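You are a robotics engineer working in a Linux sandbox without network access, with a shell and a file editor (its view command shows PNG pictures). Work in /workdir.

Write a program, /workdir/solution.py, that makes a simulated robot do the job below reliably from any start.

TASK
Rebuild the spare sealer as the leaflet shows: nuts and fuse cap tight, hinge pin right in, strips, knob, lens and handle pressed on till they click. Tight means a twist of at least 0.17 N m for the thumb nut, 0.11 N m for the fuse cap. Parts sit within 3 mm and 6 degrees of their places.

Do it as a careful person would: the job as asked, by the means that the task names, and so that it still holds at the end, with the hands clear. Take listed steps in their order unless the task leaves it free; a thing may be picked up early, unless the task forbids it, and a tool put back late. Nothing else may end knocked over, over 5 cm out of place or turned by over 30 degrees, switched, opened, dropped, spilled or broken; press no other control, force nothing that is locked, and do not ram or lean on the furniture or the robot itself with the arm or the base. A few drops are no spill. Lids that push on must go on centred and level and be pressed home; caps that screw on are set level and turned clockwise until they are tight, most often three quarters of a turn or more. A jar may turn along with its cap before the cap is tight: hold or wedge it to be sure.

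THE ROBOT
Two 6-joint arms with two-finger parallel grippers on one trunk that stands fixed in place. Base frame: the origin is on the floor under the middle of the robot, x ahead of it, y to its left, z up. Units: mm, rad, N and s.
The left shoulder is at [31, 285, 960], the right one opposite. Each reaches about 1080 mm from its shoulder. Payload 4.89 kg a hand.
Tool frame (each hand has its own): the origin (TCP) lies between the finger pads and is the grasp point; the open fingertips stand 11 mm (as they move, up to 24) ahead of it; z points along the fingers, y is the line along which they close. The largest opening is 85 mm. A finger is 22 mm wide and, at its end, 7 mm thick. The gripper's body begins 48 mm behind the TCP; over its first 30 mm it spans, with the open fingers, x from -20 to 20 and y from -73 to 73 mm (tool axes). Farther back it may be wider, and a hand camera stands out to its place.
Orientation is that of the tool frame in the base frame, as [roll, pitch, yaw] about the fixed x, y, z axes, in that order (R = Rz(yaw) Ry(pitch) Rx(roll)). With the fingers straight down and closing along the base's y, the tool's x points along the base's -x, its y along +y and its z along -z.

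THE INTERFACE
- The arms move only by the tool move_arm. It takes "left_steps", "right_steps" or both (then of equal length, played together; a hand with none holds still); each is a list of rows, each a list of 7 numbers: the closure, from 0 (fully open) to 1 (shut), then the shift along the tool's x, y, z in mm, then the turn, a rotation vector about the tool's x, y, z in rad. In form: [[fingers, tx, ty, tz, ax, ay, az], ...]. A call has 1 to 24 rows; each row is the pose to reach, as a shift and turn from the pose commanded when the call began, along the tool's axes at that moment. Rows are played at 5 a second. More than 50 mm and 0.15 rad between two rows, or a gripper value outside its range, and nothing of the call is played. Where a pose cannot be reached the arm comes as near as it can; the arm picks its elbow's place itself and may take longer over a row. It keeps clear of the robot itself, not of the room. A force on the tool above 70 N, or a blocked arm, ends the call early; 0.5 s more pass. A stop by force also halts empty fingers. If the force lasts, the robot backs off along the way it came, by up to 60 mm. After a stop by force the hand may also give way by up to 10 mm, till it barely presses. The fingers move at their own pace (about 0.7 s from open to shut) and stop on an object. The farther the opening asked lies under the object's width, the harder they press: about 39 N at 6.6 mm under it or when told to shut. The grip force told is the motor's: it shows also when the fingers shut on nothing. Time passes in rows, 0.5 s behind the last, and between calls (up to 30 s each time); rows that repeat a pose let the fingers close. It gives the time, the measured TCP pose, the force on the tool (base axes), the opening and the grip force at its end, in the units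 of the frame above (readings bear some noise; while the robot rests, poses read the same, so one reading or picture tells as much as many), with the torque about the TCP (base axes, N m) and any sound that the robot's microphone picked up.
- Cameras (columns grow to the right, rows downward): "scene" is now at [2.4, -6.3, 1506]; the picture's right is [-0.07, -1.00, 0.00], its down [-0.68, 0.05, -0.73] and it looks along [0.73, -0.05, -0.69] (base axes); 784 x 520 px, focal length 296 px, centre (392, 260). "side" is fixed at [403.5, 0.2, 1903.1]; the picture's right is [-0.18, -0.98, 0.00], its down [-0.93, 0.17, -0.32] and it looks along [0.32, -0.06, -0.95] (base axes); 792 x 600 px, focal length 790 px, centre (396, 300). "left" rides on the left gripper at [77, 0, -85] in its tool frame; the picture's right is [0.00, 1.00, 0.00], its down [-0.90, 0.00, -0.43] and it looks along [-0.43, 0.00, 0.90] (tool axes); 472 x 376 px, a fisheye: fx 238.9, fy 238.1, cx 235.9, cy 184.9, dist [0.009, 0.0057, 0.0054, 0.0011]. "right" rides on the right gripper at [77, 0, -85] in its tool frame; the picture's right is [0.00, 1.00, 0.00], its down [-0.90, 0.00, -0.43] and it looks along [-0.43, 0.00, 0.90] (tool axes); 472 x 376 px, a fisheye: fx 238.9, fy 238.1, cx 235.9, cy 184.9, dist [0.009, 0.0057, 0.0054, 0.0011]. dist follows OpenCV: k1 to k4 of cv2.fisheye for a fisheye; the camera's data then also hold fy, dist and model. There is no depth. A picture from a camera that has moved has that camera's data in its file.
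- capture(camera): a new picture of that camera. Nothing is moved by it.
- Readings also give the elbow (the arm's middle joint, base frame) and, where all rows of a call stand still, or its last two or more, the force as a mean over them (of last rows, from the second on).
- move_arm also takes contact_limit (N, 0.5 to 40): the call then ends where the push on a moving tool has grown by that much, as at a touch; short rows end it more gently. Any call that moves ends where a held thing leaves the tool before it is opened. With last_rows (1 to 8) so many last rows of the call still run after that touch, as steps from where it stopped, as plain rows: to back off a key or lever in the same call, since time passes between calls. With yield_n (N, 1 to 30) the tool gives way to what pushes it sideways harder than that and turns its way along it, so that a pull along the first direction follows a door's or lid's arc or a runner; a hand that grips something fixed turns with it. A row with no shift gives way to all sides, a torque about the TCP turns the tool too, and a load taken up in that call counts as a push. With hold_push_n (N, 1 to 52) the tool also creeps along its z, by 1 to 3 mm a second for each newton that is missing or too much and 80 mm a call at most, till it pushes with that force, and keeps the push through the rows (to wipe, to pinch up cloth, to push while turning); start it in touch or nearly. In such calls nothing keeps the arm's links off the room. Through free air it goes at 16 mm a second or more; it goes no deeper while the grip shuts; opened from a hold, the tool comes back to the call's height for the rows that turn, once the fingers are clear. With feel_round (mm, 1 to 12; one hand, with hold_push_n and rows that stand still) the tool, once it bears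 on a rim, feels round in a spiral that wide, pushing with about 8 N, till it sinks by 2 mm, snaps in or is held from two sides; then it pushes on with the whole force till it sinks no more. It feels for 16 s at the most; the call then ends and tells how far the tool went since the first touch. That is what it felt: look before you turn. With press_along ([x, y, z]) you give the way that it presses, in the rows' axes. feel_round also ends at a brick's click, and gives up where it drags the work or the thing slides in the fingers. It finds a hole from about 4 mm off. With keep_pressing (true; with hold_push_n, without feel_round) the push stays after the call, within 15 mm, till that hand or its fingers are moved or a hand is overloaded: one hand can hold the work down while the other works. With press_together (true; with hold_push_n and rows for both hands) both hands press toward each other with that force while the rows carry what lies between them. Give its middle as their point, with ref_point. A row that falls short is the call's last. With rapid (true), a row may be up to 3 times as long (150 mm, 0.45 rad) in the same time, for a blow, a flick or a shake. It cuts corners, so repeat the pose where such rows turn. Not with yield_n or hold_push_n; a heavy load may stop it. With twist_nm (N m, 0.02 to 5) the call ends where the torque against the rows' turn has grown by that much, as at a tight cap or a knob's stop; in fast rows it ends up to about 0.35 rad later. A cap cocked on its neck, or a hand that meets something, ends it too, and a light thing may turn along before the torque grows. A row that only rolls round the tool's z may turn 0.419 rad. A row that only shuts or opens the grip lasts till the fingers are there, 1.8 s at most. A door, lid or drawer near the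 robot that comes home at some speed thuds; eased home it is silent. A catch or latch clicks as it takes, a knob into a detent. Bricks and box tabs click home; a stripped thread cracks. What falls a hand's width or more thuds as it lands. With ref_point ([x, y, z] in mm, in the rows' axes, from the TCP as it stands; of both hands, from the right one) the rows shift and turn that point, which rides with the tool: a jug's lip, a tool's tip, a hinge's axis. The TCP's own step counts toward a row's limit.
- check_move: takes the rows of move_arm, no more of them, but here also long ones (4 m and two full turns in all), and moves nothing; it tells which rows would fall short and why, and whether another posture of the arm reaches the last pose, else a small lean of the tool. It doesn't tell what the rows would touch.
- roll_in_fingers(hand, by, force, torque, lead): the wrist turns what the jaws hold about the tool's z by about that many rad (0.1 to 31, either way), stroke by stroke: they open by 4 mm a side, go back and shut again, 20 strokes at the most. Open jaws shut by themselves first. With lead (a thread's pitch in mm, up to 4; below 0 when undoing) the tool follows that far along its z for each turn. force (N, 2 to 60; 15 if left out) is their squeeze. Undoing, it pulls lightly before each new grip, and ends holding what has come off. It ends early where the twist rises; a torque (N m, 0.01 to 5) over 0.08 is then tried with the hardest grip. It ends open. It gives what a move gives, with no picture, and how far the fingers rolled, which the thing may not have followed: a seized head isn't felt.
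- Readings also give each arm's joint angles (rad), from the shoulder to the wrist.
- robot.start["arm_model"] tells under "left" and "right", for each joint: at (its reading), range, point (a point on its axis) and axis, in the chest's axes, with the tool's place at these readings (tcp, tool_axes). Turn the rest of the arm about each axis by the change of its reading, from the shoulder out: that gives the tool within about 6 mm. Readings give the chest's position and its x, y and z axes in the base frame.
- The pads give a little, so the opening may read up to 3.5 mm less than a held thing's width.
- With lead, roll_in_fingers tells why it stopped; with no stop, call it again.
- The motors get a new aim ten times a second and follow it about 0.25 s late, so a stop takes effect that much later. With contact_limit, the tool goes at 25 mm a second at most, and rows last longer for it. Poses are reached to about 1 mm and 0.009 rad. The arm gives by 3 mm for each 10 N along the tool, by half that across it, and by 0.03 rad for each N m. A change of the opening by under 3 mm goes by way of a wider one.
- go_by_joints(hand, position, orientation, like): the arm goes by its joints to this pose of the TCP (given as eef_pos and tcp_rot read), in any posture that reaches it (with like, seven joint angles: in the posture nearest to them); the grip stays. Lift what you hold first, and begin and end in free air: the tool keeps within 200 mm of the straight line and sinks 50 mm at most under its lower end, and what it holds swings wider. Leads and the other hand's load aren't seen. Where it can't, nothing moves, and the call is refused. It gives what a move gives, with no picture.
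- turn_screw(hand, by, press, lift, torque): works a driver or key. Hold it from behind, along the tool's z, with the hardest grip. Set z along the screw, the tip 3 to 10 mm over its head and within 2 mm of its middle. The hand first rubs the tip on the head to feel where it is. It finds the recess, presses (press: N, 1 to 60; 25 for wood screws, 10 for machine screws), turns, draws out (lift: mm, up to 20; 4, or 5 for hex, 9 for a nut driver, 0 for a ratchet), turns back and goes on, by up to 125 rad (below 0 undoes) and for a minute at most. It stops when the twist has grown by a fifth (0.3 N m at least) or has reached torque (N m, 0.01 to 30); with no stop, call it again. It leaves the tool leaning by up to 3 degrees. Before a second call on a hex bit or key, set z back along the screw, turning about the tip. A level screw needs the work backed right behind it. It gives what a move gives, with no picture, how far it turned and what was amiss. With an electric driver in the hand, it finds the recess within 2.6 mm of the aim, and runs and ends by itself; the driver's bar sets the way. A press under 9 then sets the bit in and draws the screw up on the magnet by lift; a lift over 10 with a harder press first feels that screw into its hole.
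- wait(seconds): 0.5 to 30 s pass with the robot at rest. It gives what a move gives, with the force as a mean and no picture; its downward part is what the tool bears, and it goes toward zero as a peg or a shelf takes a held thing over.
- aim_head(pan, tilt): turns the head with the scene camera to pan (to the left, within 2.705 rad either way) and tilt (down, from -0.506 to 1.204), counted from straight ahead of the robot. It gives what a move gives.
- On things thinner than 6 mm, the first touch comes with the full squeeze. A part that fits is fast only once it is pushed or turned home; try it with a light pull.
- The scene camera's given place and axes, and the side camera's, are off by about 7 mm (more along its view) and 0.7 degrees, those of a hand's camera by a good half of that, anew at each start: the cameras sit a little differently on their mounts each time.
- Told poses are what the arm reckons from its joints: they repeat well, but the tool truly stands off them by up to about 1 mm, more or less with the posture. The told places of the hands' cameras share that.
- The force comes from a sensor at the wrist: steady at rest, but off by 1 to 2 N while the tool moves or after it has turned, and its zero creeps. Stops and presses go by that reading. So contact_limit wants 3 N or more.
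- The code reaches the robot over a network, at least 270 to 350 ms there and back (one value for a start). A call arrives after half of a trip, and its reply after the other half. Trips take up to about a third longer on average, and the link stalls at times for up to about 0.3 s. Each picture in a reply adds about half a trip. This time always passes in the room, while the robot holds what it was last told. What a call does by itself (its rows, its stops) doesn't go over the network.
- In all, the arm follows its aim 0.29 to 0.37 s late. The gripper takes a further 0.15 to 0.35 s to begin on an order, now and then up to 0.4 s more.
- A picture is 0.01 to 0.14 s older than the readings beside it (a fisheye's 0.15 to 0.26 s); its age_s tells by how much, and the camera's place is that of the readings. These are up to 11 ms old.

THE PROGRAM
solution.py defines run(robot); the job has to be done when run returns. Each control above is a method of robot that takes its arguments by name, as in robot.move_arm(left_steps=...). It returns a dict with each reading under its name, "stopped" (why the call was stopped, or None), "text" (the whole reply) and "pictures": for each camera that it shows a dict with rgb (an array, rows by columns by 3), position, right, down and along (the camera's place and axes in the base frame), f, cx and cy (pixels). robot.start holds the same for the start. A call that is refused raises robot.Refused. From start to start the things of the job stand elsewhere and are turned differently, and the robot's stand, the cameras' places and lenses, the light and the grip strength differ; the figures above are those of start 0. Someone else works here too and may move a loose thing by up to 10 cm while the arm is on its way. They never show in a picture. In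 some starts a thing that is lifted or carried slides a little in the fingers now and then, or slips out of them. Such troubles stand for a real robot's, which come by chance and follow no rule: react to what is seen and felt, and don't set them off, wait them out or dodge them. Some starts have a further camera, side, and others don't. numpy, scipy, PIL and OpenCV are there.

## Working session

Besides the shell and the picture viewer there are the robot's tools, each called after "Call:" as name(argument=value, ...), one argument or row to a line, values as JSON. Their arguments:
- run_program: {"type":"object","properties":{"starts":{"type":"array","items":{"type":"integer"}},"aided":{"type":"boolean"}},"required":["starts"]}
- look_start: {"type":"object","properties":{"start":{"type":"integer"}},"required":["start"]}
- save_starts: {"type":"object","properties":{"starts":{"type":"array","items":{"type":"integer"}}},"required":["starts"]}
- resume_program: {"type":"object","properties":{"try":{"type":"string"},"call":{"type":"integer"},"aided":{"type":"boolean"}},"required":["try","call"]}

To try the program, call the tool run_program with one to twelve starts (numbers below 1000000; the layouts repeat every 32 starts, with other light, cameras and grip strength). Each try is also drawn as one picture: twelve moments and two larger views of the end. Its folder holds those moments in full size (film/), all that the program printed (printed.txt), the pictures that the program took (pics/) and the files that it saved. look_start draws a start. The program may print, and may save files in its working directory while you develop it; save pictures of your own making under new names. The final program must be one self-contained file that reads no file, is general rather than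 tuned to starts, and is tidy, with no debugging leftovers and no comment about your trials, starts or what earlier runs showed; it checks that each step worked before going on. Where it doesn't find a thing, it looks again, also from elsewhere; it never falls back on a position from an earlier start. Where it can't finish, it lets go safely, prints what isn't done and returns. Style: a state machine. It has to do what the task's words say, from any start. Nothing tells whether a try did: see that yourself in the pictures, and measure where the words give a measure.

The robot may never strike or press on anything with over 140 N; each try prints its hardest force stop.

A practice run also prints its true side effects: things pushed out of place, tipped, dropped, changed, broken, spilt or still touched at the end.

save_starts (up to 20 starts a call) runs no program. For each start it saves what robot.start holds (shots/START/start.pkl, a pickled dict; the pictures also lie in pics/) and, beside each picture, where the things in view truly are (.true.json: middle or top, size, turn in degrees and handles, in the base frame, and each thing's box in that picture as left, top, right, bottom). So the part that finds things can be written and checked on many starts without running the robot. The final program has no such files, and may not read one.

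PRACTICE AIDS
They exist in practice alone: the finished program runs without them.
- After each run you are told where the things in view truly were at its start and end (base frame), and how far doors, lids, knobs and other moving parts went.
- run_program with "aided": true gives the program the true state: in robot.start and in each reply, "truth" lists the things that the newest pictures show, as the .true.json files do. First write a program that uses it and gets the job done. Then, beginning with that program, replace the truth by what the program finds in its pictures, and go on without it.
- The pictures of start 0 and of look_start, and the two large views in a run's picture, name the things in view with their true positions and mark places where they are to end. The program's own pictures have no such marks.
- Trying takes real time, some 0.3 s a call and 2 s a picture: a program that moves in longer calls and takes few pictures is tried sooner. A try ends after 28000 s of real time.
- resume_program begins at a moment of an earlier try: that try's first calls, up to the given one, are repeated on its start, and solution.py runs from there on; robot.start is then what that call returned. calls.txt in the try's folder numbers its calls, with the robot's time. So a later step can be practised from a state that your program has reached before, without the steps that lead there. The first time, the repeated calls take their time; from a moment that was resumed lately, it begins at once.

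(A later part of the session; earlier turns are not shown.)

```bash
cd /workdir; cat dev/p1_shapes.py dev/p2_model.py
```

```text
from copy import copy
from dataclasses import dataclass
from enum import Enum, auto
from functools import cached_property, lru_cache
from itertools import product

import cv2
import numpy as np

cv2.setNumThreads(1)


class Mishap(Exception):
    """Something did not go as it should; the step is taken up again from a fresh look."""


# --------------------------------------------------------------------------
# Poses: 4 x 4 matrices, mm and rad
# --------------------------------------------------------------------------
X, Y, Z = np.eye(3)
DEG = np.pi / 180


def turn(vector):
    return cv2.Rodrigues(np.asarray(vector, float))[0]


def turn_vector(R):
    return cv2.Rodrigues(np.ascontiguousarray(R, float))[0].ravel()


def pose(p=(0, 0, 0), R=None):
    T = np.eye(4)
    T[:3, 3] = p
    if R is not None:
        T[:3, :3] = R
    return T


def flat(x, y, z, yaw=0.0):
    return pose((x, y, z), turn(Z * yaw))


def inverse(T):
    return pose(-T[:3, :3].T @ T[:3, 3], T[:3, :3].T)


def apply(T, points):
    return np.asarray(points) @ T[:3, :3].T + T[:3, 3]


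def carried(poses, points):
    """The same points at each of several poses."""
    poses = poses.astype(np.float32)
    return points.astype(np.float32) @ poses[:, :3, :3].transpose(0, 2, 1) + poses[:, None, :3, 3]


def shifted(T, shift):
    return pose(T[:3, 3] + shift, T[:3, :3])


def about(point, vector):
    """The motion that turns by a rotation vector about a point."""
    R = turn(vector)
    return pose(point - R @ point, R)


def yaw_of(T):
    return np.arctan2(T[1, 0], T[0, 0])


def wrap(angle):
    return (angle + np.pi) % (2 * np.pi) - np.pi


def norm(v):
    return np.sqrt(np.einsum('...i,...i', v, v))


def unit(v):
    return v / np.maximum(norm(v), 1e-9)[..., None]


# --------------------------------------------------------------------------
# Shapes made of boxes and cylinders
# --------------------------------------------------------------------------
class Solid:
    """A box, or a cylinder along its own z. A solid of no colour only adds its outline."""

    def __init__(self, T, half, is_round, colour):
        self.T, self.half, self.is_round, self.colour = T, np.array(half, float), is_round, colour

    def edges(self):
        """Points on the sharp edges, and the edges' directions there."""
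        points, ways = [], []
        if self.is_round:
            a = np.linspace(0, 2 * np.pi, int(np.clip(3 * self.half[0], 12, 32)), endpoint=False)
            ring = np.c_[np.cos(a), np.sin(a), 0 * a]
            for z in {-self.half[2], self.half[2]}:
                points.append(ring * self.half[0] + Z * z)
                ways.append(np.cross(Z, ring))
        else:
            for i, way in enumerate(np.eye(3)):
                n = int(min(self.half[i] / 1.4, 8 + self.half[i] / 5))
                along = ((np.arange(n) + 1) / (n + 1) * 2 - 1)[:, None] * way
                for a, b in ((1, 1), (1, -1), (-1, 1), (-1, -1)):
                    points.append((along + np.roll((0, a, b), i)) * self.half)
                    ways.append(np.tile(way, (n, 1)))
        return apply(self.T, np.vstack(points)), np.vstack(ways) @ self.T[:3, :3].T

    def flanks(self, eye):
        """Points on the two lines that bound a cylinder as seen from the eye."""
        e = apply(inverse(self.T), eye)
        r, n = self.half[0], int(min(self.half[2] / 1.2, 14))
        spread = np.arccos(min(r / max(norm(e[:2]), 1e-6), 1))
        a = np.repeat(np.arctan2(e[1], e[0]) + np.array([-spread, spread]), n)
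        z = np.tile(((np.arange(n) + 1) / (n + 1) * 2 - 1) * self.half[2], 2)
        return apply(self.T, np.c_[r * np.cos(a), r * np.sin(a), z]), np.tile(self.T[:3, 2], (2 * n, 1))


def box(x, y, z, colour):
    """A box from three spans; a single number is a width about zero."""
    spans = np.array([(-s / 2, s / 2) if np.isscalar(s) else sorted(s) for s in (x, y, z)])
    return Solid(pose(spans.mean(1)), np.ptp(spans, axis=1) / 2, False, colour)


def rod(diameter, span, colour, at=(0, 0, 0), axis=Z):
    """A cylinder over a span along an axis through a point."""
    R = turn(np.cross(Z, axis) * np.pi / 2)
    return Solid(pose(np.array(at) + axis * np.mean(span), R),
                 (diameter / 2, diameter / 2, abs(span[1] - span[0]) / 2), True, colour)


def link(a, b, thickness, width):
    """A box between two joints in the y-z plane."""
    a, b = np.array([0, *a], float), np.array([0, *b], float)
    R = turn(X * np.arctan2(b[2] - a[2], b[1] - a[1]))
    return Solid(pose((a + b) / 2, R), np.array([width, norm(b - a) + 0.8 * thickness, thickness]) / 2, False, 'black')


class Shape:
    def __init__(self, *solids):
        self.solids = solids
        self.R = np.array([s.T[:3, :3] for s in solids])
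        self.centre = np.array([s.T[:3, 3] for s in solids])
        self.half = np.array([s.half for s in solids])
        self.is_round = np.array([s.is_round for s in solids])
        self.colours = np.array([s.colour or '' for s in solids])

    @cached_property
    def edges(self):
        return tuple(np.vstack(p) for p in zip(*(s.edges() for s in self.solids)))

    @cached_property
    def middle(self):
        return (self.edges[0].min(0) + self.edges[0].max(0)) / 2

    @cached_property
    def radius(self):
        return norm(self.edges[0] - self.middle).max()

    def moved(self, T):
        return [Solid(T @ s.T, s.half, s.is_round, s.colour) for s in self.solids]

    def local(self, points):
        return (np.atleast_2d(points) - self.centre[:, None]) @ self.R

    def distance(self, points):
        """How far the points lie outside the shape; below zero inside it."""
        q = np.abs(self.local(points))
        k = self.is_round
        q[k, :, 0], q[k, :, 1] = norm(q[k, :, :2]), 0
        q -= self.half[:, None]
        return (norm(np.maximum(q, 0)) + np.minimum(q.max(2), 0)).min(0)

    def cast(self, eyes, rays, grow=0.0):
        """For each solid and ray: the multiple of the ray at which it enters (inf: it misses)."""
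        o = self.local(eyes).astype(np.float32)
        d = np.atleast_2d(rays).astype(np.float32) @ self.R.astype(np.float32) + np.float32(1e-9)
        o, d = np.broadcast_arrays(o, d)
        half = np.maximum(self.half + grow, 0.01)[:, None].astype(np.float32)
        mid, span = -o / d, half / np.abs(d)
        k = self.is_round
        if k.any():
            dd = d[k, :, 0] ** 2 + d[k, :, 1] ** 2
            miss = (o[k, :, 0] * d[k, :, 1] - o[k, :, 1] * d[k, :, 0]) ** 2 / dd
            chord = (half[k, :, 0] ** 2 - miss) / dd
            mid[k, :, 0] = mid[k, :, 1] = -(o[k, :, 0] * d[k, :, 0] + o[k, :, 1] * d[k, :, 1]) / dd
            span[k, :, 0] = span[k, :, 1] = np.sign(chord) * np.sqrt(np.abs(chord))
        a, b = mid - span, mid + span
        enter = np.maximum(np.maximum(a[..., 0], a[..., 1]), a[..., 2])
        leave = np.minimum(np.minimum(b[..., 0], b[..., 1]), b[..., 2])
        return np.where((enter <= leave) & (enter > 0), enter, np.inf)

    def paint(self, eyes, rays):
        """The colour that each ray meets ('' for none), and at which multiple of the ray."""
        hits = self.cast(eyes, rays)
        hits[self.colours == ''] = np.inf
        return np.where(np.isfinite(hits.min(0)), self.colours[hits.argmin(0)], ''), hits.min(0)

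    def outline(self, eye):
        """The edge points that the eye sees, and the edges' directions."""
        pieces = [self.edges] + [s.flanks(eye) for s in self.solids if s.is_round and s.colour]
        points, ways = (np.vstack(p) for p in zip(*pieces))
        seen = self.cast(eye, points - eye, -0.15).min(0) > 1 - 0.3 / norm(points - eye)
        return points[seen], ways[seen]


def lattice(xs, ys, z):
    """The points of a level grid, indexed by x and then y."""
    x, y = np.meshgrid(xs, ys, indexing='ij')
    return np.stack([x, y, np.full(x.shape, z)], axis=-1).astype(np.float32)
# --------------------------------------------------------------------------
# The bench. Its frame has the origin on the table under the middle of the
# sealer, x towards the leaflet, y to the left and z up.
# --------------------------------------------------------------------------
BENCH_HEIGHT = 740.0                       # a first guess; it is measured by touch
BENCH_X, BENCH_Y = (-270, 300), (-600, 580)
DECK = 50.0
LINE = 30.0                                # x of the sealing line
STUDS = (135.0, -105.0)
HINGE = np.array([LINE, -160.0, DECK + 40])


def on_deck(height):
    return DECK, DECK + height


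def ring(outer, bore, span, colour, at=(0, 0, 0)):
    return [rod(outer, span, colour, at), rod(bore, (span[1], span[1]), None, at)]


def sealer_fittings():
    solids = ring(23.7, 16.6, on_deck(11.5), 'black', (LINE, 176, 0))
    solids += ring(19.6, 10.2, on_deck(23.6), 'black', (-38, 0, 0))
    solids += [rod(9.6, on_deck(8), 'white', (-38, -65, 0))]
    solids += [rod(5.3, on_deck(35.7), 'brass', (LINE, y, 0)) for y in STUDS]
    solids += [rod(4.3, on_deck(8.4), 'white', (x, y, 0)) for x in (9, 51) for y in (75, -45)]
    solids += [box((14, 46), (-175.5, -144.5), on_deck(22), 'blue')]
    for s in (1, -1):
        solids += [box((19, 41), (15 + s * 101, 15 + s * 104.3), on_deck(5), 'black'),
                   box((-35 + s * 16.6, -35 + s * 19.4), (74.6, 125.4), on_deck(8), 'black'),
                   box((-54.4, -15.6), (100 + s * 22.6, 100 + s * 25.4), on_deck(8), 'black'),
                   box((LINE + s * 15.8, LINE + s * 21.8), (-181, -139.7), on_deck(55.5), 'blue'),
                   box((14, 46), (-160 + s * 15.5, -160 + s * 18.4), on_deck(35.5 - s * 7.5), 'blue')]
        solids += [rod(8.7, (s * x, s * x), None, HINGE, X) for x in (15.8, 21.8)]
        solids += [box((LINE + t * 7.6, LINE + t * 11), (15 + s * 89, 15 + s * 104.3), on_deck(5), 'black')
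                   for t in (1, -1)]
    return solids


def racks():
    solids = [box((-233.3, -113.3), 380, (0, 6), 'wood'),
              box((-232.3, -194.3), (145, 165), (6, 36), 'wood'),
              box((-232.3, -194.3), (-180, -160), (6, 16), 'wood'),
              box((-202.5, -174.5), (-281, -231), (0, 14), 'wood'),
              box((-202.5, -174.5), (-318, -281), (0, 4), 'wood')]
    solids += [box((-168, -113.3), (y - 5, y + 5), (6, 18), 'wood') for y in (65, -65)]
    for x in (-194.3, -162.3):
        solids += [box((x - 3, x + 3), (-340, -318), (0, 12), 'wood')]
        solids += [box((x - 3, x + 3), (y - 3, y + 3), (0, 19), 'wood') for y in (-337, -321)]
    return solids


BODY = box((-62, 65.3), (-188.5, 193.4), (0, DECK - 0.8), 'blue')
FEET = [box(160, (y - 12, y + 12), (0, 4), 'white') for y in (150, -150)]
SEALER = Shape(BODY, *sealer_fittings())
FIXTURES = Shape(*SEALER.solids, *FEET, *racks())
LANDMARKS = Shape(*SEALER.solids, racks()[0])
RIBS = [flat(x, 0, 18, np.pi / 2) for x in (-140, -148, -132)]
TALL = Shape(BODY, box((8, 52), (-181, -140), on_deck(55), 'blue'))
LEAFLET = Shape(*Shape(box((0, 4), 420, (0, 302), 'white')).moved(pose(R=turn(Y * 24.5 * DEG))))
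LEAFLET_STAND = Shape(*LEAFLET.solids, *LEAFLET.moved(flat(254, 0, 0, np.pi)), box((0, 254), 420, (0, 3), 'white'))


# --------------------------------------------------------------------------
# The parts. A part's frame has its origin under its middle; it goes into its
# place along its own -z.
# --------------------------------------------------------------------------
ROUND = 36
ON_SIDE, ON_END, OVERTURNED = X * np.pi / 2, Y * np.pi / 2, X * np.pi


@dataclass(frozen=True, eq=False)
class Grip:
    """Two opposite faces for the pads. In its own frame they are a width apart in y, and span x and z."""
    width: float
    along: tuple
    up: tuple
    place: tuple = (0, 0, 0)
    turned: tuple = (0, 0, 0)
    pitch: float = 180                     # the fingers may slant this many degrees along the faces


@dataclass(frozen=True, eq=False)
class Kind:
    name: str
    shape: Shape
    turns: int                             # like positions in one turn about its z
    grips: tuple                           # it is fitted with the first; the others serve to shift it
    rests: tuple = ()                      # the ways it may lie, other than upright

    @cached_property
    def likenesses(self):
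        """The turns after which it looks the same."""
        return np.array([flat(0, 0, 0, 2 * np.pi * k / self.turns) for k in range(self.turns)])

    @cached_property
    def is_long(self):
        return bool(self.shape.radius > 40)

    @cached_property
    def ends(self):
        axis = Z if self.turns == ROUND else X
        return self.shape.middle + np.outer((-0.5, 0.5), axis * np.ptp(self.shape.edges[0] @ axis))


def disc(name, solids, diameter, height, reversible=False, foot=0):
    face = (-0.45 * diameter, 0.45 * diameter)
    grips = Grip(diameter, (0, 0), (foot, height)), Grip(height, face, face, Z * height / 2, ON_SIDE, 0)
    return Kind(name, Shape(*solids), ROUND, grips, (ON_END,) if reversible else (ON_END, OVERTURNED))


def holes(diameter, z, places=((0, 0),)):
    return [rod(diameter, (z, z), None, (x, y, 0)) for x, y in places]


BAR = Kind('insulating bar', Shape(box(200, 14, (0, 14), 'brown')), 2, (Grip(14, (-100, 100), (0, 14), pitch=60),))
BUSH = disc('ceramic bush', ring(18, 6, (0, 14), 'white') + holes(6, 0), 18, 14, True)
ELEMENT = Kind('heating element',
               Shape(box(222, 5, (0, 1), 'white'), *ring(18, 6.4, (0, 6), 'orange', (120, 0, 0)),
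                     *ring(18, 6.4, (0, 6), 'orange', (-120, 0, 0))),
               2, (Grip(5, (-90, 90), (0, 1), pitch=60),
                   *(Grip(18, (0, 0), (1, 6), X * 120, Z * a * DEG, 15) for a in (0, 45, 90, 135))),
               (OVERTURNED,))
NUT = disc('thumb nut', [*ring(24.7, 5.6, (4, 13), 'brass'), rod(13, (0, 4), 'brass')], 25, 13, foot=4)
COVER = Kind('glass cloth cover',
             Shape(box(170, 60, (0, 1), 'white'), box(170, 22, (1, 17), 'wood'),
                   *holes(5.9, 1, product((60, -60), (21, -21)))),
             2, (Grip(22, (-85, 85), (1, 17), pitch=60),))
STRIP = Kind('clamp strip',
             Shape(box(160, 14, (0, 7.5), 'black'), box(60, 5, (7.5, 27), 'black'),
                   *holes(5.3, 7.5, ((60, 0), (-60, 0)))),
             2, (Grip(5, (-30, 30), (7.5, 27), pitch=60), Grip(7.5, (-80, 80), (-7, 7), Z * 3.75, ON_SIDE, 45)),
             (X * 103 * DEG,))
BUFFER = disc('rubber buffer', [rod(16, (0, 42), 'rubber')], 16, 42, True)
FUSE = disc('cartridge fuse', [rod(10, (9.2, 28.8), 'white'), rod(10, (0, 9.2), 'metal'), rod(10, (28.8, 38), 'metal')],
            10, 38, True)
TIMER = Kind('timer module',
             Shape(box(32, 44, (0, 25.4), 'white'), box((-21, -16), 27.6, (14, 24.6), 'red'),
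                   rod(4.7, (25.4, 35), 'white')),
             1, (Grip(44, (-16, 16), (0, 26)), Grip(37, (-13, 13), (14, 24.6), X * -2.5, Z * np.pi / 2)),
             (ON_SIDE, -ON_SIDE, ON_END, -Y * 110 * DEG, -ON_END))
LENS = disc('lens', [rod(18, (0, 13), 'red')], 18, 12)
CAP = disc('fuse cap', [rod(27, (0, 26.2), 'grey'), rod(24.6, (26.2, 28), 'grey')], 28, 27)
KNOB = disc('timer knob', [rod(22.4, (0, 15.5), 'black'), rod(19.8, (15.5, 17.5), 'black'),
                           rod(12.2, (17.5, 18), 'white')], 23, 17)
ARM = Kind('spare sealer arm',
           Shape(box((-183.5, 153.5), 30, (24, 42), 'blue'), box((153.5, 183.5), 30, (4, 42), 'blue'),
                 box((-86, 73), 12, (0, 24), 'wood'),
                 *[rod(5.7, (42, 52), 'white', (x, 0, 0)) for x in (-163, -113)],
                 *[rod(8.4, (y, y), None, (168.5, 0, 22), Y) for y in (15, -15)]),
           1, (Grip(30, (-45, 65), (24, 42), pitch=60),
               *(Grip(18, (-45, 65), (6, 15), Z * 33, s * ON_SIDE, 30) for s in (1, -1))),
           (ON_SIDE, -ON_SIDE))
PIN = Kind('hinge pin', Shape(rod(7.6, (0, 48), 'metal'), rod(16, (48, 61), 'metal')),
           ROUND, (Grip(16, (0, 0), (48, 61)), Grip(8, (0, 0), (15, 45))), (Y * 85 * DEG, OVERTURNED))
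HANDLE = Kind('handle', Shape(box(82.6, 38.7, (0, 21), 'black')),
              2, (Grip(40, (-41, 41), (0, 21), pitch=60), Grip(21, (-41, 41), (-19, 19), Z * 10.5, ON_SIDE, 45),
                  Grip(40, (-41, 41), (0, 21), Z * 21, OVERTURNED, 45)),
              (ON_SIDE, OVERTURNED))


def stances(kind, rests, count=None):
    """A part's poses on level ground when it lies in one of these ways, turned all round."""
    found = []
    for rest in rests:
        T = pose(R=turn(rest))
        T[2, 3] = -apply(T, kind.shape.edges[0])[:, 2].min()
        sweep = 2 * np.pi / (kind.turns if abs(T[2, 2]) > 0.99 else 1)
        n = int(sweep * (count / (2 * np.pi) if count else kind.shape.radius / 12 + 2.5)) + 1
        found += [flat(0, 0, 0, yaw) @ T for yaw in np.linspace(0, sweep, n, endpoint=False)]
    return found


def usual_rest(kind):
    return kind.rests[0] if kind is PIN else np.zeros(3)


# --------------------------------------------------------------------------
# The leaflet's steps
# --------------------------------------------------------------------------
class Fix(Enum):
    REST = auto()
    CLICK = auto()
    SCREW = auto()
    PUSH = auto()


@dataclass(frozen=True, eq=False)
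class Step:
    kind: Kind
    seat: np.ndarray                       # the part's pose when it is in place
    entry: float                           # it meets its counterpart this far from there
    fix: Fix = Fix.REST
    base: Kind = None                      # the part that it goes on, if that is not the sealer itself
    short: float = 0.0                     # the fingers may have to let go this far from its place
    torque: float = 0.0
    pitch: float = 0.0
    thread: float = 0.0                    # the length that is screwed in

    def offset(self, T):
        """How far the worse end of a part at T is from its place: across the way in, and along it."""
        ends = self.kind.ends
        offsets = carried(inverse(self.seat) @ T @ self.kind.likenesses, ends) - ends
        least = offsets[norm(offsets).max(1).argmin()]
        return norm(least[:, :2]).max(), np.abs(least[:, 2]).max()

    def started(self, T):
        """Whether a part at T is some way into its place."""
        across, along = self.offset(T)
        return across < 3.5 and along < self.entry - 1


def on_line(y, height, x=LINE):
    return flat(x, y, DECK + height, -np.pi / 2)


STEPS = (Step(BAR, on_line(15, 0), 5),
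         *(Step(BUSH, on_line(y, 0), 35.5) for y in STUDS),
         Step(ELEMENT, on_line(15, 14), 21.5, short=6),
         *(Step(NUT, on_line(y, 20), 15.5, Fix.SCREW, torque=0.17, pitch=1.0, thread=6.1) for y in STUDS),
         Step(COVER, on_line(15, 0), 15),
         *(Step(STRIP, on_line(15, 1, x), 7.4, Fix.CLICK) for x in (51, 9)),
         Step(BUFFER, on_line(176, 0), 11.5),
         Step(FUSE, flat(-38, 0, DECK), 23.6),
         Step(TIMER, flat(-35, 100, DECK), 8),
         Step(LENS, flat(-38, -65, DECK), 8, Fix.CLICK),
         Step(CAP, flat(-38, 0, DECK + 14), 24, Fix.SCREW, torque=0.11, pitch=1.5, thread=4.8),
         Step(KNOB, flat(-35, 100, DECK + 26), 9, Fix.CLICK, TIMER),
         Step(ARM, on_line(8.5, 18), 33.5),
         Step(PIN, pose(HINGE + X * 26.2, turn(-Y * np.pi / 2)), 48, Fix.PUSH, short=8),
         Step(HANDLE, on_line(146, 60), 10, Fix.CLICK, ARM))


# --------------------------------------------------------------------------
# The gripper, in the tool frame
# --------------------------------------------------------------------------
OPENING = 85.0
PAD = (22.0, 38.0)
DOWN = np.diag([-1.0, 1.0, -1.0])
CAMERA = pose((76.8, 0, -84.35), np.array([[0, -0.902735, -0.430197], [1, 0, 0], [0, -0.430197, 0.902735]]))


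def finger_angle(gap):
    return np.arcsin((gap / 2 - 4.9) / 57.15)


def tip_ahead(gap):
    """How far the fingertips stand ahead of the TCP."""
    return 24 - 57.15 * (1 - np.cos(finger_angle(gap)))


def gripper(gap):
    g, t = gap / 2, tip_ahead(gap)
    crank = 0.6 - finger_angle(gap)
    elbow = (30.6 + 31.7 * np.cos(crank), -88 + 31.7 * np.sin(crank))
    finger = Shape(box(PAD[0], (g, g + 7.5), (t - PAD[1], t), 'black'),
                   box(PAD[0], (g + 7, g + 14.5), (t - 42, t - 6), 'black'),
                   link((g + 8, t - 46), (g + 26, t - 51), 15, 28),
                   link((g + 26, t - 52), elbow, 13, 24),
                   link((g + 8, t - 47), (13, -82), 13, 39),
                   link((30.6, -88), elbow, 15, 30))
    return Shape(*finger.solids, *finger.moved(flat(0, 0, 0, np.pi)),
                 box(26, 44, (-82, -48), 'black'), box(60, 84, (-110, -76), 'black'),
                 rod(84, (-200, -98), 'black'), rod(110, (-300, -190), 'black'),
                 box((60, 102), 46, (-120, -79), 'black'), box((30, 80), 36, (-130, -105), 'black'),
                 box((-57, -29), 38, (-127, -78), 'black'))
```

```bash
cd /workdir; cat dev/p3_vision.py dev/p5_hand.py
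```

```text
# --------------------------------------------------------------------------
# Pictures
# --------------------------------------------------------------------------
# Hues as multiples of the table's colour, which takes out light and colour cast.
HUES = (('table', (1.00, 1.00, 1.00)), ('blue', (0.86, 1.03, 1.11)), ('neutral', (1.13, 0.99, 0.88)),
        ('neutral', (1.19, 0.99, 0.82)), ('wood', (1.39, 0.97, 0.64)), ('brown', (1.48, 0.86, 0.66)),
        ('brass', (1.50, 1.09, 0.41)), ('brass', (1.25, 1.20, 0.55)), ('orange', (1.69, 0.89, 0.42)),
        ('red', (1.90, 0.58, 0.52)))
SHADES = {'black': (-1.0, 0.9), 'grey': (0.3, 1.9), 'white': (0.42, 9.0)}


def ramp(value, low, high):
    return np.clip((value - low) / (high - low), 0, 1)


def sample(image, uv):
    """An image's values at a two-dimensional array of pixel places."""
    return cv2.remap(image, uv.astype(np.float32), None, cv2.INTER_LINEAR).astype(np.float32)


@lru_cache(maxsize=4)
def pixel_rays(lens, rows, columns):
    """The ray of every second pixel, in the camera's frame."""
    fx, fy, cx, cy, dist = lens
    u, v = np.meshgrid(np.arange(0, columns, 2), np.arange(0, rows, 2))
    q = np.stack([(u - cx) / fx, (v - cy) / fy], axis=-1)
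    angle = np.arctan(norm(q))
    for _ in range(8 if dist else 0):
        angle = norm(q) / np.polyval(dist, angle ** 2)
    return np.dstack([unit(q) * np.sin(angle)[..., None], np.cos(angle)]).astype(np.float32)


def camera_pose(picture):
    axes = np.c_[picture['right'], picture['down'], picture['along']]
    return pose(picture['position'], turn(turn_vector(axes @ DOWN)) @ DOWN)


class View:
    """A picture with its camera's pose C in the bench frame."""

    def __init__(self, picture, C, in_front=None, tint=None):
        dist = (*picture['dist'][::-1], 1.0) if 'dist' in picture else ()
        self.lens = (picture['f'], picture.get('fy', picture['f']), picture['cx'], picture['cy'], dist)
        self.told, self.C = camera_pose(picture), C
        self.tool = None                   # the pose of the hand that bears the camera
        self.rgb = cv2.GaussianBlur(np.asarray(picture['rgb'], np.uint8), (0, 0), 0.6)
        self.rays = pixel_rays(self.lens, *self.rgb.shape[:2])
        self.clear = np.full(self.rgb.shape[:2], 255, np.uint8)
        self.keep(self.rays[..., 2] > np.cos(1.03))
        if in_front:
            self.blank(in_front, np.eye(4))
        clear = self.clear[::2, ::2] > 127
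        self.table = self.table_colour(self.rays[clear][::7], self.rgb[::2, ::2][clear][::7], tint)
        self.tint = np.log(self.table[2] / self.table[0])
        self.likeness = self.classify()

    def keep(self, pixels):
        mask = cv2.resize(pixels * np.uint8(255), self.rgb.shape[1::-1])
        self.clear = np.minimum(self.clear, cv2.erode(mask, np.ones((3, 3)), borderValue=0))

    def blank(self, shape, C):
        """Disregard the pixels that a shape covers; C is the camera's pose in the shape's frame."""
        hits = shape.cast(C[:3, 3], self.rays.reshape(-1, 3) @ C[:3, :3].T, 0.4).min(0)
        self.keep(np.isinf(hits).reshape(self.rays.shape[:2]))

    def table_colour(self, rays, pixels, tint):
        """The commonest bluish colour where the bare table should be; tint is how blue it was before."""
        rays = rays @ self.C[:3, :3].T
        x, y, _ = (self.C[:3, 3] + rays * (self.C[2, 3] / np.maximum(-rays[:, 2:], 1e-6))).T
        bare = (np.abs(x) < -BENCH_X[0]) & (np.abs(y) < BENCH_Y[1])
        bare &= np.isinf(Shape(BODY).cast(self.C[:3, 3], rays, 5)[0])
        pixels = pixels[bare if bare.sum() > 150 else slice(None)] + 1.0
        blueness = np.log(pixels[:, 2] / pixels[:, 0])
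        trials = np.percentile(blueness, np.arange(40, 96, 2), method='nearest')
        if tint is not None:
            trials = blueness[[np.abs(blueness - tint).argmin()]]
        alike = np.abs(blueness - trials[:, None]) < 0.06
        return np.median(pixels[alike[alike.sum(1).argmax()]], axis=0).astype(np.float32)

    def classify(self):
        """For each colour of the models, an image of how well the pixels fit it (0 to 255)."""
        codes, index = np.unique((self.rgb.reshape(-1, 3) // 3) @ [1 << 16, 1 << 8, 1], return_inverse=True)
        rgb = (np.c_[codes >> 16, codes >> 8 & 255, codes & 255] * 3 + 1).astype(np.float32)
        c, trust = rgb / self.table, np.where(rgb < 248, 1, 0.05).astype(np.float32)
        level = c.mean(1)
        misses = []
        for _, hue in HUES:
            hue = np.float32(hue)
            shade = (c * trust) @ hue / (trust @ hue ** 2)
            miss = shade[:, None] * hue - c
            misses.append(norm(np.where(rgb < 248, miss, np.minimum(miss, 0.25 * miss))) / (0.06 * level + 0.02))
        misses = np.square(misses)
        odds = np.exp((misses.min(0) - misses) / 2)
        dark = ramp(level, 0.42, 0.3)
        fits = {}
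        for (name, _), share in zip(HUES, odds / odds.sum(0)):
            fits[name] = fits.get(name, 0) + share
        neutral = np.maximum(fits.pop('neutral'), dark * ramp(c[:, 0] / level, 1.45, 1.25))
        for name, (low, high) in SHADES.items():
            fits[name] = neutral * ramp(level, low - 0.08, low + 0.08) * ramp(level, high + 0.1, high - 0.1)
        fits['brown'] = np.maximum(fits['brown'], 0.9 * ramp(level, 0.52, 0.42) * ramp(c[:, 0] / c[:, 2], 1.25, 1.45))
        glare = ramp(c[:, 1], 1.1, 1.2) * ramp(c[:, 0] / c[:, 1:].max(1), 1.02, 1.08)
        fits['white'] = np.maximum(fits['white'], glare * ramp(c[:, 2], 0.75, 0.95))
        fits['brass'] = np.maximum(fits['brass'], 0.55 * glare)
        burnt = ramp(rgb[:, 0], 240, 250) * (fits['orange'] + fits['wood'] + fits['brass'])
        fits['rubber'] = np.clip(np.maximum(fits['orange'], 0.8 * np.maximum(burnt, fits['brown'])), 0, 1)
        fits['metal'] = np.maximum(fits['white'], 0.7 * fits['grey'])
        for name in ('table', 'blue'):
            fits[name] = fits[name] * (1 - dark) * (1 - glare)
        return {name: (fit * 255).astype(np.uint8)[index].reshape(self.rgb.shape[:2]) for name, fit in fits.items()}

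    def project(self, points, C=None):
        fx, fy, cx, cy, dist = self.lens
        q = apply(inverse(self.C if C is None else C).astype(points.dtype), points)
        r = np.maximum(norm(q[..., :2]), 1e-6)
        angle = np.minimum(np.arctan2(r, q[..., 2]), 1.5)
        scale = (angle * np.polyval(dist, angle ** 2) if dist else np.tan(angle)) / r
        return np.stack([q[..., 0] * scale * fx + cx, q[..., 1] * scale * fy + cy], axis=-1)

    def shows(self, points, screens=None):
        """Which of these points are in the picture and not hidden."""
        shown = sample(self.clear, self.project(points)[None])[0] > 127
        if screens is not None and shown.any():
            rays = points[shown] - self.C[:3, 3]
            shown[shown] = screens.cast(self.C[:3, 3], rays).min(0) > 1 - 4 / norm(rays)
        return shown


# --------------------------------------------------------------------------
# Fitting shapes to the edges in pictures
# --------------------------------------------------------------------------
COARSE = (9, 6, 4, 3, 2, 2)                # how far edges are sought in each round, in pixels
FINE = (4, 3, 2, 2)
FARTHEST = 450


class Trace:
    """The edges of a shape as found in one view; C is the camera's pose in the shape's frame."""

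    def __init__(self, shape, view, C, reach, screens, farthest):
        self.view = view
        eye = C[:3, 3]
        points, ways = shape.outline(eye)
        shown = view.shows(apply(view.C @ inverse(C), points), screens) & (norm(points - eye) < farthest)
        self.share = shown.mean() if shown.sum() > 5 else 0.0
        if not self.share:
            return
        self.points = points = points[shown]
        side = unit(np.cross(ways[shown], points - eye))
        inner, outer = (shape.paint(eye, points + s * side - eye)[0] for s in (-0.4, 0.4))
        swap = (inner == '') | (np.isin(inner, ('blue', 'metal')) & (outer != ''))
        side[swap] *= -1
        self.border = inner != outer
        colours = np.where(swap, outer, inner)

        uv = view.project(points, C)
        along = unit(view.project(points + 0.2 * ways[shown], C) - uv)
        normal = along[:, ::-1] * [1, -1]
        self.normal = normal * np.sign(np.sum(normal * (view.project(points + 0.2 * side, C) - uv), 1))[:, None]
        steps = np.arange(-reach - 2.5, reach + 2.6, 0.5)
        lines = uv[:, None] + steps[:, None] * self.normal[:, None]
        own = np.zeros(lines.shape[:2])
        for colour in set(colours) - {''}:
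            own[colours == colour] = sample(view.likeness[colour], lines[colours == colour]) / 255
        own = (own[:, :-2] + own[:, 1:-1] + own[:, 2:]) / 3
        inside, outside = own[:, :-8], own[:, 8:]

        tone = np.sqrt(sum(sample(view.rgb, lines + k * along[:, None]) for k in (-1, 0, 1)) / (3 * view.table))
        change = tone[:, 2:] - tone[:, :-2]
        slope = norm(3 * change - 2 * change.mean(2, keepdims=True))[:, 3:-3]
        before, here, after = slope[:, :-2], slope[:, 1:-1], slope[:, 2:]
        steps = steps[5:-5]
        agrees = np.where(self.border[:, None], 0.15 + inside * (1 - outside), 0.4 * (reach <= 3))
        worth = ((here >= after) & (here > before)) * ramp(here, 0.012, 0.06) * agrees
        j = (worth * np.sqrt(here) * np.exp(-np.square(steps / reach))).argmax(1)
        i = np.arange(len(j))
        bend = np.minimum(before - 2 * here + after, -1e-9)[i, j]
        offset = steps[j] + np.clip(0.25 * (before - after)[i, j] / bend, -0.5, 0.5)
        self.found, self.weight = uv + offset[:, None] * self.normal, worth[i, j]

        near = np.abs(steps) <= 0.5
        sharp = ramp(np.abs(offset), 1.8, 0.9) * ramp(here[i, j], 0.015, 0.04)
        support = inside[:, near].max(1) * (0.15 + 0.85 * sharp) * (1 - 0.7 * outside[:, near].min(1))
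        self.support = support[self.border]

    def misses(self, C):
        return np.sum((self.view.project(self.points, C) - self.found) * self.normal, 1)


def adjust(shape, views, cameras, sigma, reaches, screens=None, farthest=FARTHEST):
    """Find the unknowns x, of spread sigma, for which cameras(x) see the shape where its edges are.

    Gives x, how well the pictures support the outline (0 to 1) and how many full views of it they hold.
    """
    sigma = np.asarray(sigma, float)
    x = np.zeros(len(sigma))
    support = seen = 0.0
    for reach in reaches:
        traces = [Trace(shape, v, C, reach, screens, farthest) for v, C in zip(views, cameras(x * sigma))]
        used = [t for t in traces if t.share]
        if not used:
            return x * sigma, 0.0, 0.0

        def misses(at):
            return np.concatenate([t.misses(C) for t, C in zip(traces, cameras(at * sigma)) if t.share])

        miss = misses(x)
        slopes = [(misses(x + 0.01 * e) - miss) / 0.01 if s else 0 * miss for e, s in zip(np.eye(len(x)), sigma)]
        swell = 0.4 * np.concatenate([t.border for t in used])       # blur swells or shrinks all outlines alike
        J = np.column_stack(slopes + [swell])
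        weight = np.concatenate([t.weight for t in used])
        step = np.zeros(J.shape[1])
        for scale in (1.0, 0.6, 0.4, 0.3, 0.3, 0.3):
            w = weight / (1 + np.square((miss + J @ step) / (scale * reach)))
            step = -np.linalg.solve(J.T @ (J * w[:, None]) + np.eye(len(step)), J.T @ (w * miss) + np.r_[x, 0])
        x = x + step[:-1]
        supports = np.concatenate([t.support for t in used])
        support, seen = supports.sum() / max(len(supports), 8), sum(t.share for t in used)
    return x * sigma, support, seen


@dataclass
class Match:
    T: np.ndarray
    support: float
    seen: float


def nudged(T, centre, x, axes=np.eye(3)):
    """A pose shifted by x[:3] and turned about a point by x[3:], both along the given axes."""
    return shifted(about(centre, axes @ x[3:]) @ T, axes @ x[:3])


def match(shape, T, views, sigma, reaches, screens=None, centre=None, axes=np.eye(3), farthest=FARTHEST):
    """Fit the pose of a shape that is near T."""
    centre = apply(T, shape.middle) if centre is None else centre

    def cameras(x):
        back = inverse(nudged(T, centre, x, axes))
        return [back @ view.C for view in views]

    x, support, seen = adjust(shape, views, cameras, sigma, reaches, screens, farthest)
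    return Match(nudged(T, centre, x, axes), support, seen)


# --------------------------------------------------------------------------
# Searching
# --------------------------------------------------------------------------
class Atlas:
    """Maps from above, one for each colour and height, merged from several views."""

    def __init__(self, views, x_span, y_span, cell, screens=None, farthest=FARTHEST):
        self.views, self.cell, self.screens, self.farthest = views, cell, screens, farthest
        self.xs, self.ys = np.arange(*x_span, cell), np.arange(*y_span, cell)
        self.levels = {}

    def level(self, z):
        if z not in self.levels:
            grid = lattice(self.xs, self.ys, z)
            total = np.full(grid.shape[:2], 1e-9, np.float32)
            sums = {colour: np.zeros_like(total) for colour in self.views[0].likeness}
            for view in self.views:
                eye = view.C[:3, 3].astype(np.float32)
                spread = np.sqrt(max(self.farthest ** 2 - (eye[2] - z) ** 2, 0))
                window = tuple(slice(*np.searchsorted(axis, [e - spread, e + spread]))
                               for axis, e in zip((self.xs, self.ys), eye))
                rays = grid[window] - eye
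                if not rays.size:
                    continue
                uv = view.project(grid[window])
                weight = sample(view.clear, uv) * (norm(rays) < self.farthest) * np.square(rays[..., 2] / norm(rays))
                if self.screens is not None:
                    weight *= eye[0] + rays[..., 0] * eye[2] / (eye[2] - z) > BENCH_X[0]
                    weight[weight > 0] *= self.screens.cast(eye, rays[weight > 0], 1.0).min(0) > 1
                total[window] += weight
                for colour, image in view.likeness.items():
                    sums[colour][window] += weight * sample(image, uv)
            self.levels[z] = {colour: (s / total).astype(np.uint8) for colour, s in sums.items()}
        return self.levels[z]

    def layer(self, colour, z):
        return self.level(8 * int(z // 8) + 4)[colour].astype(np.float32) / 255

    def score(self, shape):
        """How well a shape that stands over the origin would fit at each cell."""
        n = int(shape.radius / self.cell) + 4
        span = np.arange(-n, n + 1) * self.cell
        colours, depth = shape.paint(lattice(span, span, 500).reshape(-1, 3), -Z)
        colours, height = colours.reshape(2 * n + 1, -1), 500 - depth.reshape(2 * n + 1, -1)
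        covered = (colours != '').astype(np.uint8)
        patches = [(c, colours == c) for c in set(shape.colours) - {''} if np.sum(colours == c) > 0.07 * covered.sum()]
        total = 0
        for colour, patch in patches:
            rim = cv2.dilate(patch.astype(np.uint8), np.ones((7, 7))) > cv2.dilate(covered, np.ones((3, 3)))
            kernel = patch / patch.sum() - 0.8 * rim / max(rim.sum(), 1)
            top = np.median(height[patch]) - 1
            layer = self.layer(colour, min(top, shape.centre[shape.colours == colour, 2].max()))
            fit = cv2.filter2D(layer ** 2, -1, kernel, borderType=cv2.BORDER_CONSTANT)
            total = total + np.sqrt(patch.sum()) * np.log(np.maximum(fit, 0) + 0.02)
        return np.exp(total / sum(np.sqrt(patch.sum()) for _, patch in patches))

    def propose(self, shape, stances, count, allowed=True):
        """The likeliest poses of a shape; each is one of the stances, with its middle over an allowed cell."""
        peaks = []
        for T in stances:
            T = shifted(T, -apply(T, shape.middle) * (1, 1, 0))
            score = self.score(Shape(*shape.moved(T))) * allowed
            for _ in range(3 * count):
                i, j = np.unravel_index(score.argmax(), score.shape)
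                peaks.append((score[i, j], shifted(T, (self.xs[i], self.ys[j], 0))))
                score[max(i - 8, 0):i + 9, max(j - 8, 0):j + 9] = -1
        peaks.sort(key=lambda peak: -peak[0])
        chosen = []
        for score, T in peaks:
            gaps = np.array([norm(apply(T - other, shape.middle)[:2]) for other in chosen])
            crowded = np.sum(gaps < 12 + shape.radius / 3) > 1 or np.sum(gaps < 70) > 2
            if score > max(0.06, 0.25 * peaks[0][0]) and not crowded and len(chosen) < count:
                chosen.append(T)
        return chosen
# --------------------------------------------------------------------------
# Moving a hand
# --------------------------------------------------------------------------
SCATTER = np.diag([0.45] * 3 + [0.004] * 3) ** 2      # of the poses reached about those commanded
EMPTY = 1.5                                # fingers closer than this hold nothing
GIVE = 0.3                                 # mm by which the arm gives for each newton


def between(start, goal, step, angle=0.14):
    """Poses along the straight way to a goal, no farther apart than a step and an angle."""
    way, swing = goal[:3, 3] - start[:3, 3], turn_vector(goal[:3, :3] @ start[:3, :3].T)
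    n = int(max(norm(way) / step, norm(swing) / angle)) + 1
    return [pose(start[:3, 3] + way * k / n, turn(swing * k / n) @ start[:3, :3]) for k in range(1, n + 1)]


def apart(A, B):
    """The distance and the angle between two poses."""
    return norm(A[:3, 3] - B[:3, 3]), norm(turn_vector(A[:3, :3] @ B[:3, :3].T))


def thinned(path, step, angle):
    """As few poses along a path as keep within a step and an angle of each other."""
    dense = [T for A, B in zip(path, path[1:]) for T in between(A, B, step / 6, angle / 6)]
    kept = [path[0]]
    for T, following in zip(dense, dense[1:]):
        distance, swing = apart(kept[-1], following)
        if distance > step or swing > angle:
            kept.append(T)
    return kept[1:] + [path[-1]]


class Hand(Arm):
    def __init__(self, robot, name, bench):
        super().__init__(name, bench)
        self.robot = robot
        self.mount = np.eye(4)             # from the camera's told pose to its true one
        self.tint = None
        self.parked = False
        self.heard = ''                    # the sounds since this was last cleared
        self.reply = robot.start
        self.aim = self.reckoned()         # the commanded pose, in the base frame
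        self.doubt = SCATTER               # the covariance of its error
        self.opening = min(self.gap, OPENING)

    def reading(self, name):
        return np.asarray(self.reply[f'{self.name}_{name}'], float)

    def reckoned(self):
        roll, pitch, yaw = self.reading('tcp_rot')
        return pose(self.reading('eef_pos'), turn(Z * yaw) @ turn(Y * pitch) @ turn(X * roll))

    @property
    def T(self):
        return inverse(self.bench) @ self.aim

    @property
    def actual(self):
        """The tool's pose at its measured place."""
        return inverse(self.bench) @ pose(self.reading('eef_pos'), self.aim[:3, :3])

    @property
    def gap(self):
        return float(self.reading('finger_gap'))

    @property
    def force(self):
        return self.reading('force') @ self.bench[:3, :3]

    @property
    def twist(self):
        return self.reading('wrist_torque')[2]

    def track(self, aim):
        """Note a newly commanded pose. Rows are relative, so the readings are used to keep it from drifting."""
        lever = np.eye(6)
        lever[:3, 3:] = np.cross(np.eye(3), (aim - self.aim)[:3, 3]).T
        doubt = lever @ self.doubt @ lever.T + SCATTER / 200
        gain = doubt @ np.linalg.inv(doubt + SCATTER)
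        measured = self.reckoned()
        miss = np.r_[(measured - aim)[:3, 3], turn_vector(measured[:3, :3] @ aim[:3, :3].T)]
        self.aim, self.doubt = nudged(aim, aim[:3, 3], gain @ miss), doubt - gain @ doubt

    def follow(self, poses, opening=None, **options):
        """Play poses as rows. Gives the reason if the call was stopped."""
        self.opening = self.opening if opening is None else float(np.clip(opening, 0, OPENING))
        for first in range(0, len(poses), 24):
            some = poses[first:first + 24]
            moves = inverse(self.T) @ np.array(some)
            rows = [[1 - self.opening / OPENING, *map(float, (*M[:3, 3], *turn_vector(M[:3, :3])))] for M in moves]
            self.reply = self.robot.move_arm(**{f'{self.name}_steps': rows}, **options)
            self.heard += self.reply.get('heard') or ''
            aim, measured, stopped = self.bench @ some[-1], self.reckoned(), self.reply['stopped']
            if stopped and "on the row's line" in stopped and apart(aim, self.aim)[1] < 0.003:
                way = unit((aim - self.aim)[:3, 3])
                aim = shifted(self.aim, way * (way @ (measured - self.aim)[:3, 3]))
            elif stopped or 'hold_push_n' in options:
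                aim, self.doubt = measured, 2 * SCATTER
            distance, angle = apart(aim, measured)
            if distance > 10 or angle > 0.06:
                aim, self.doubt, stopped = measured, 100 * SCATTER, stopped or 'the arm fell short'
            if stopped:
                self.aim, self.doubt = aim, self.doubt + SCATTER / 4
                return stopped
            if apart(aim, self.aim)[0] > 0.01:
                self.track(aim)
        return None

    def move(self, goal, step=20.0, opening=None, **options):
        return self.follow(between(self.T, goal, step), opening, **options)

    def shift(self, way, step=20.0, opening=None, **options):
        return self.move(shifted(self.T, way), step, opening, **options)

    def jaws(self, opening):
        self.follow([self.T], opening)

    def grasp(self, width):
        """Shut the fingers. Tells whether they stop on something of this width."""
        self.jaws(0)
        return max(width - 4, EMPTY) < self.gap < width + 4

    def push(self, way, force):
        """Go slowly along a way. Tells whether something stopped it with this force."""
        return bool(self.shift(way, 2, contact_limit=force))

    def feel(self, way, radius):
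        """Press along a way and feel round for a hole."""
        along = [float(a) for a in way @ self.T[:3, :3]]
        if not self.follow([self.T] * 2, hold_push_n=8, press_along=along, feel_round=radius):
            self.aim = shifted(self.reckoned(), -GIVE * self.reading('force'))
            self.doubt = np.diag([2.0] * 3 + [0.004] * 3) ** 2
            self.move(self.actual)

    def travel(self, goal, terrain, opening=None, load=None):
        """Go to a pose over the top of everything; load holds points of a carried part, in the tool frame."""
        widths = {round(self.gap), round(self.gap if opening is None else opening)}
        points = np.vstack([hull(min(w, OPENING), 0) for w in widths] + ([] if load is None else [load]))
        path = self.route(self.T, goal, terrain, points)
        self.parked = False
        step, angle = (46, 0.3) if load is None else (26, 0.14)
        poses = between(self.T, path[0], step / 2) + thinned(path, step, angle) + between(path[-1], goal, 15)
        stopped = self.follow(poses + [goal], opening, rapid=load is None)
        if stopped:
            raise Mishap(f'the {self.name} hand was held up: {stopped}')

    def look(self):
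        picture = self.robot.capture(camera=self.name)['pictures'][self.name]
        told = inverse(self.bench) @ camera_pose(picture)
        fingers = Shape(*gripper(min(self.gap, OPENING)).moved(inverse(CAMERA @ self.mount))[:14])
        view = View(picture, told @ self.mount, fingers, self.tint)
        view.tool = told @ inverse(CAMERA)
        self.tint = view.tint if self.tint is None else self.tint
        return view

    def calibrate(self, views, sigma, reaches):
        """Fit this arm's bench frame (x, y, z, yaw) and its camera's mount to views of the sealer."""
        def placed(x):
            return self.bench @ flat(*x[:4]), pose(x[4:7] + self.mount[:3, 3], turn(x[7:]) @ self.mount[:3, :3])

        def cameras(x):
            bench, mount = placed(x)
            return [inverse(bench) @ view.told @ mount for view in views]

        x, support, _ = adjust(LANDMARKS, views, cameras, (*sigma, 3, 3, 6, 0.007, 0.007, 0.007), reaches, None, 330)
        for view, C in zip(views, cameras(x)):
            view.C = C
        self.bench, self.mount = placed(x)
        return support
```

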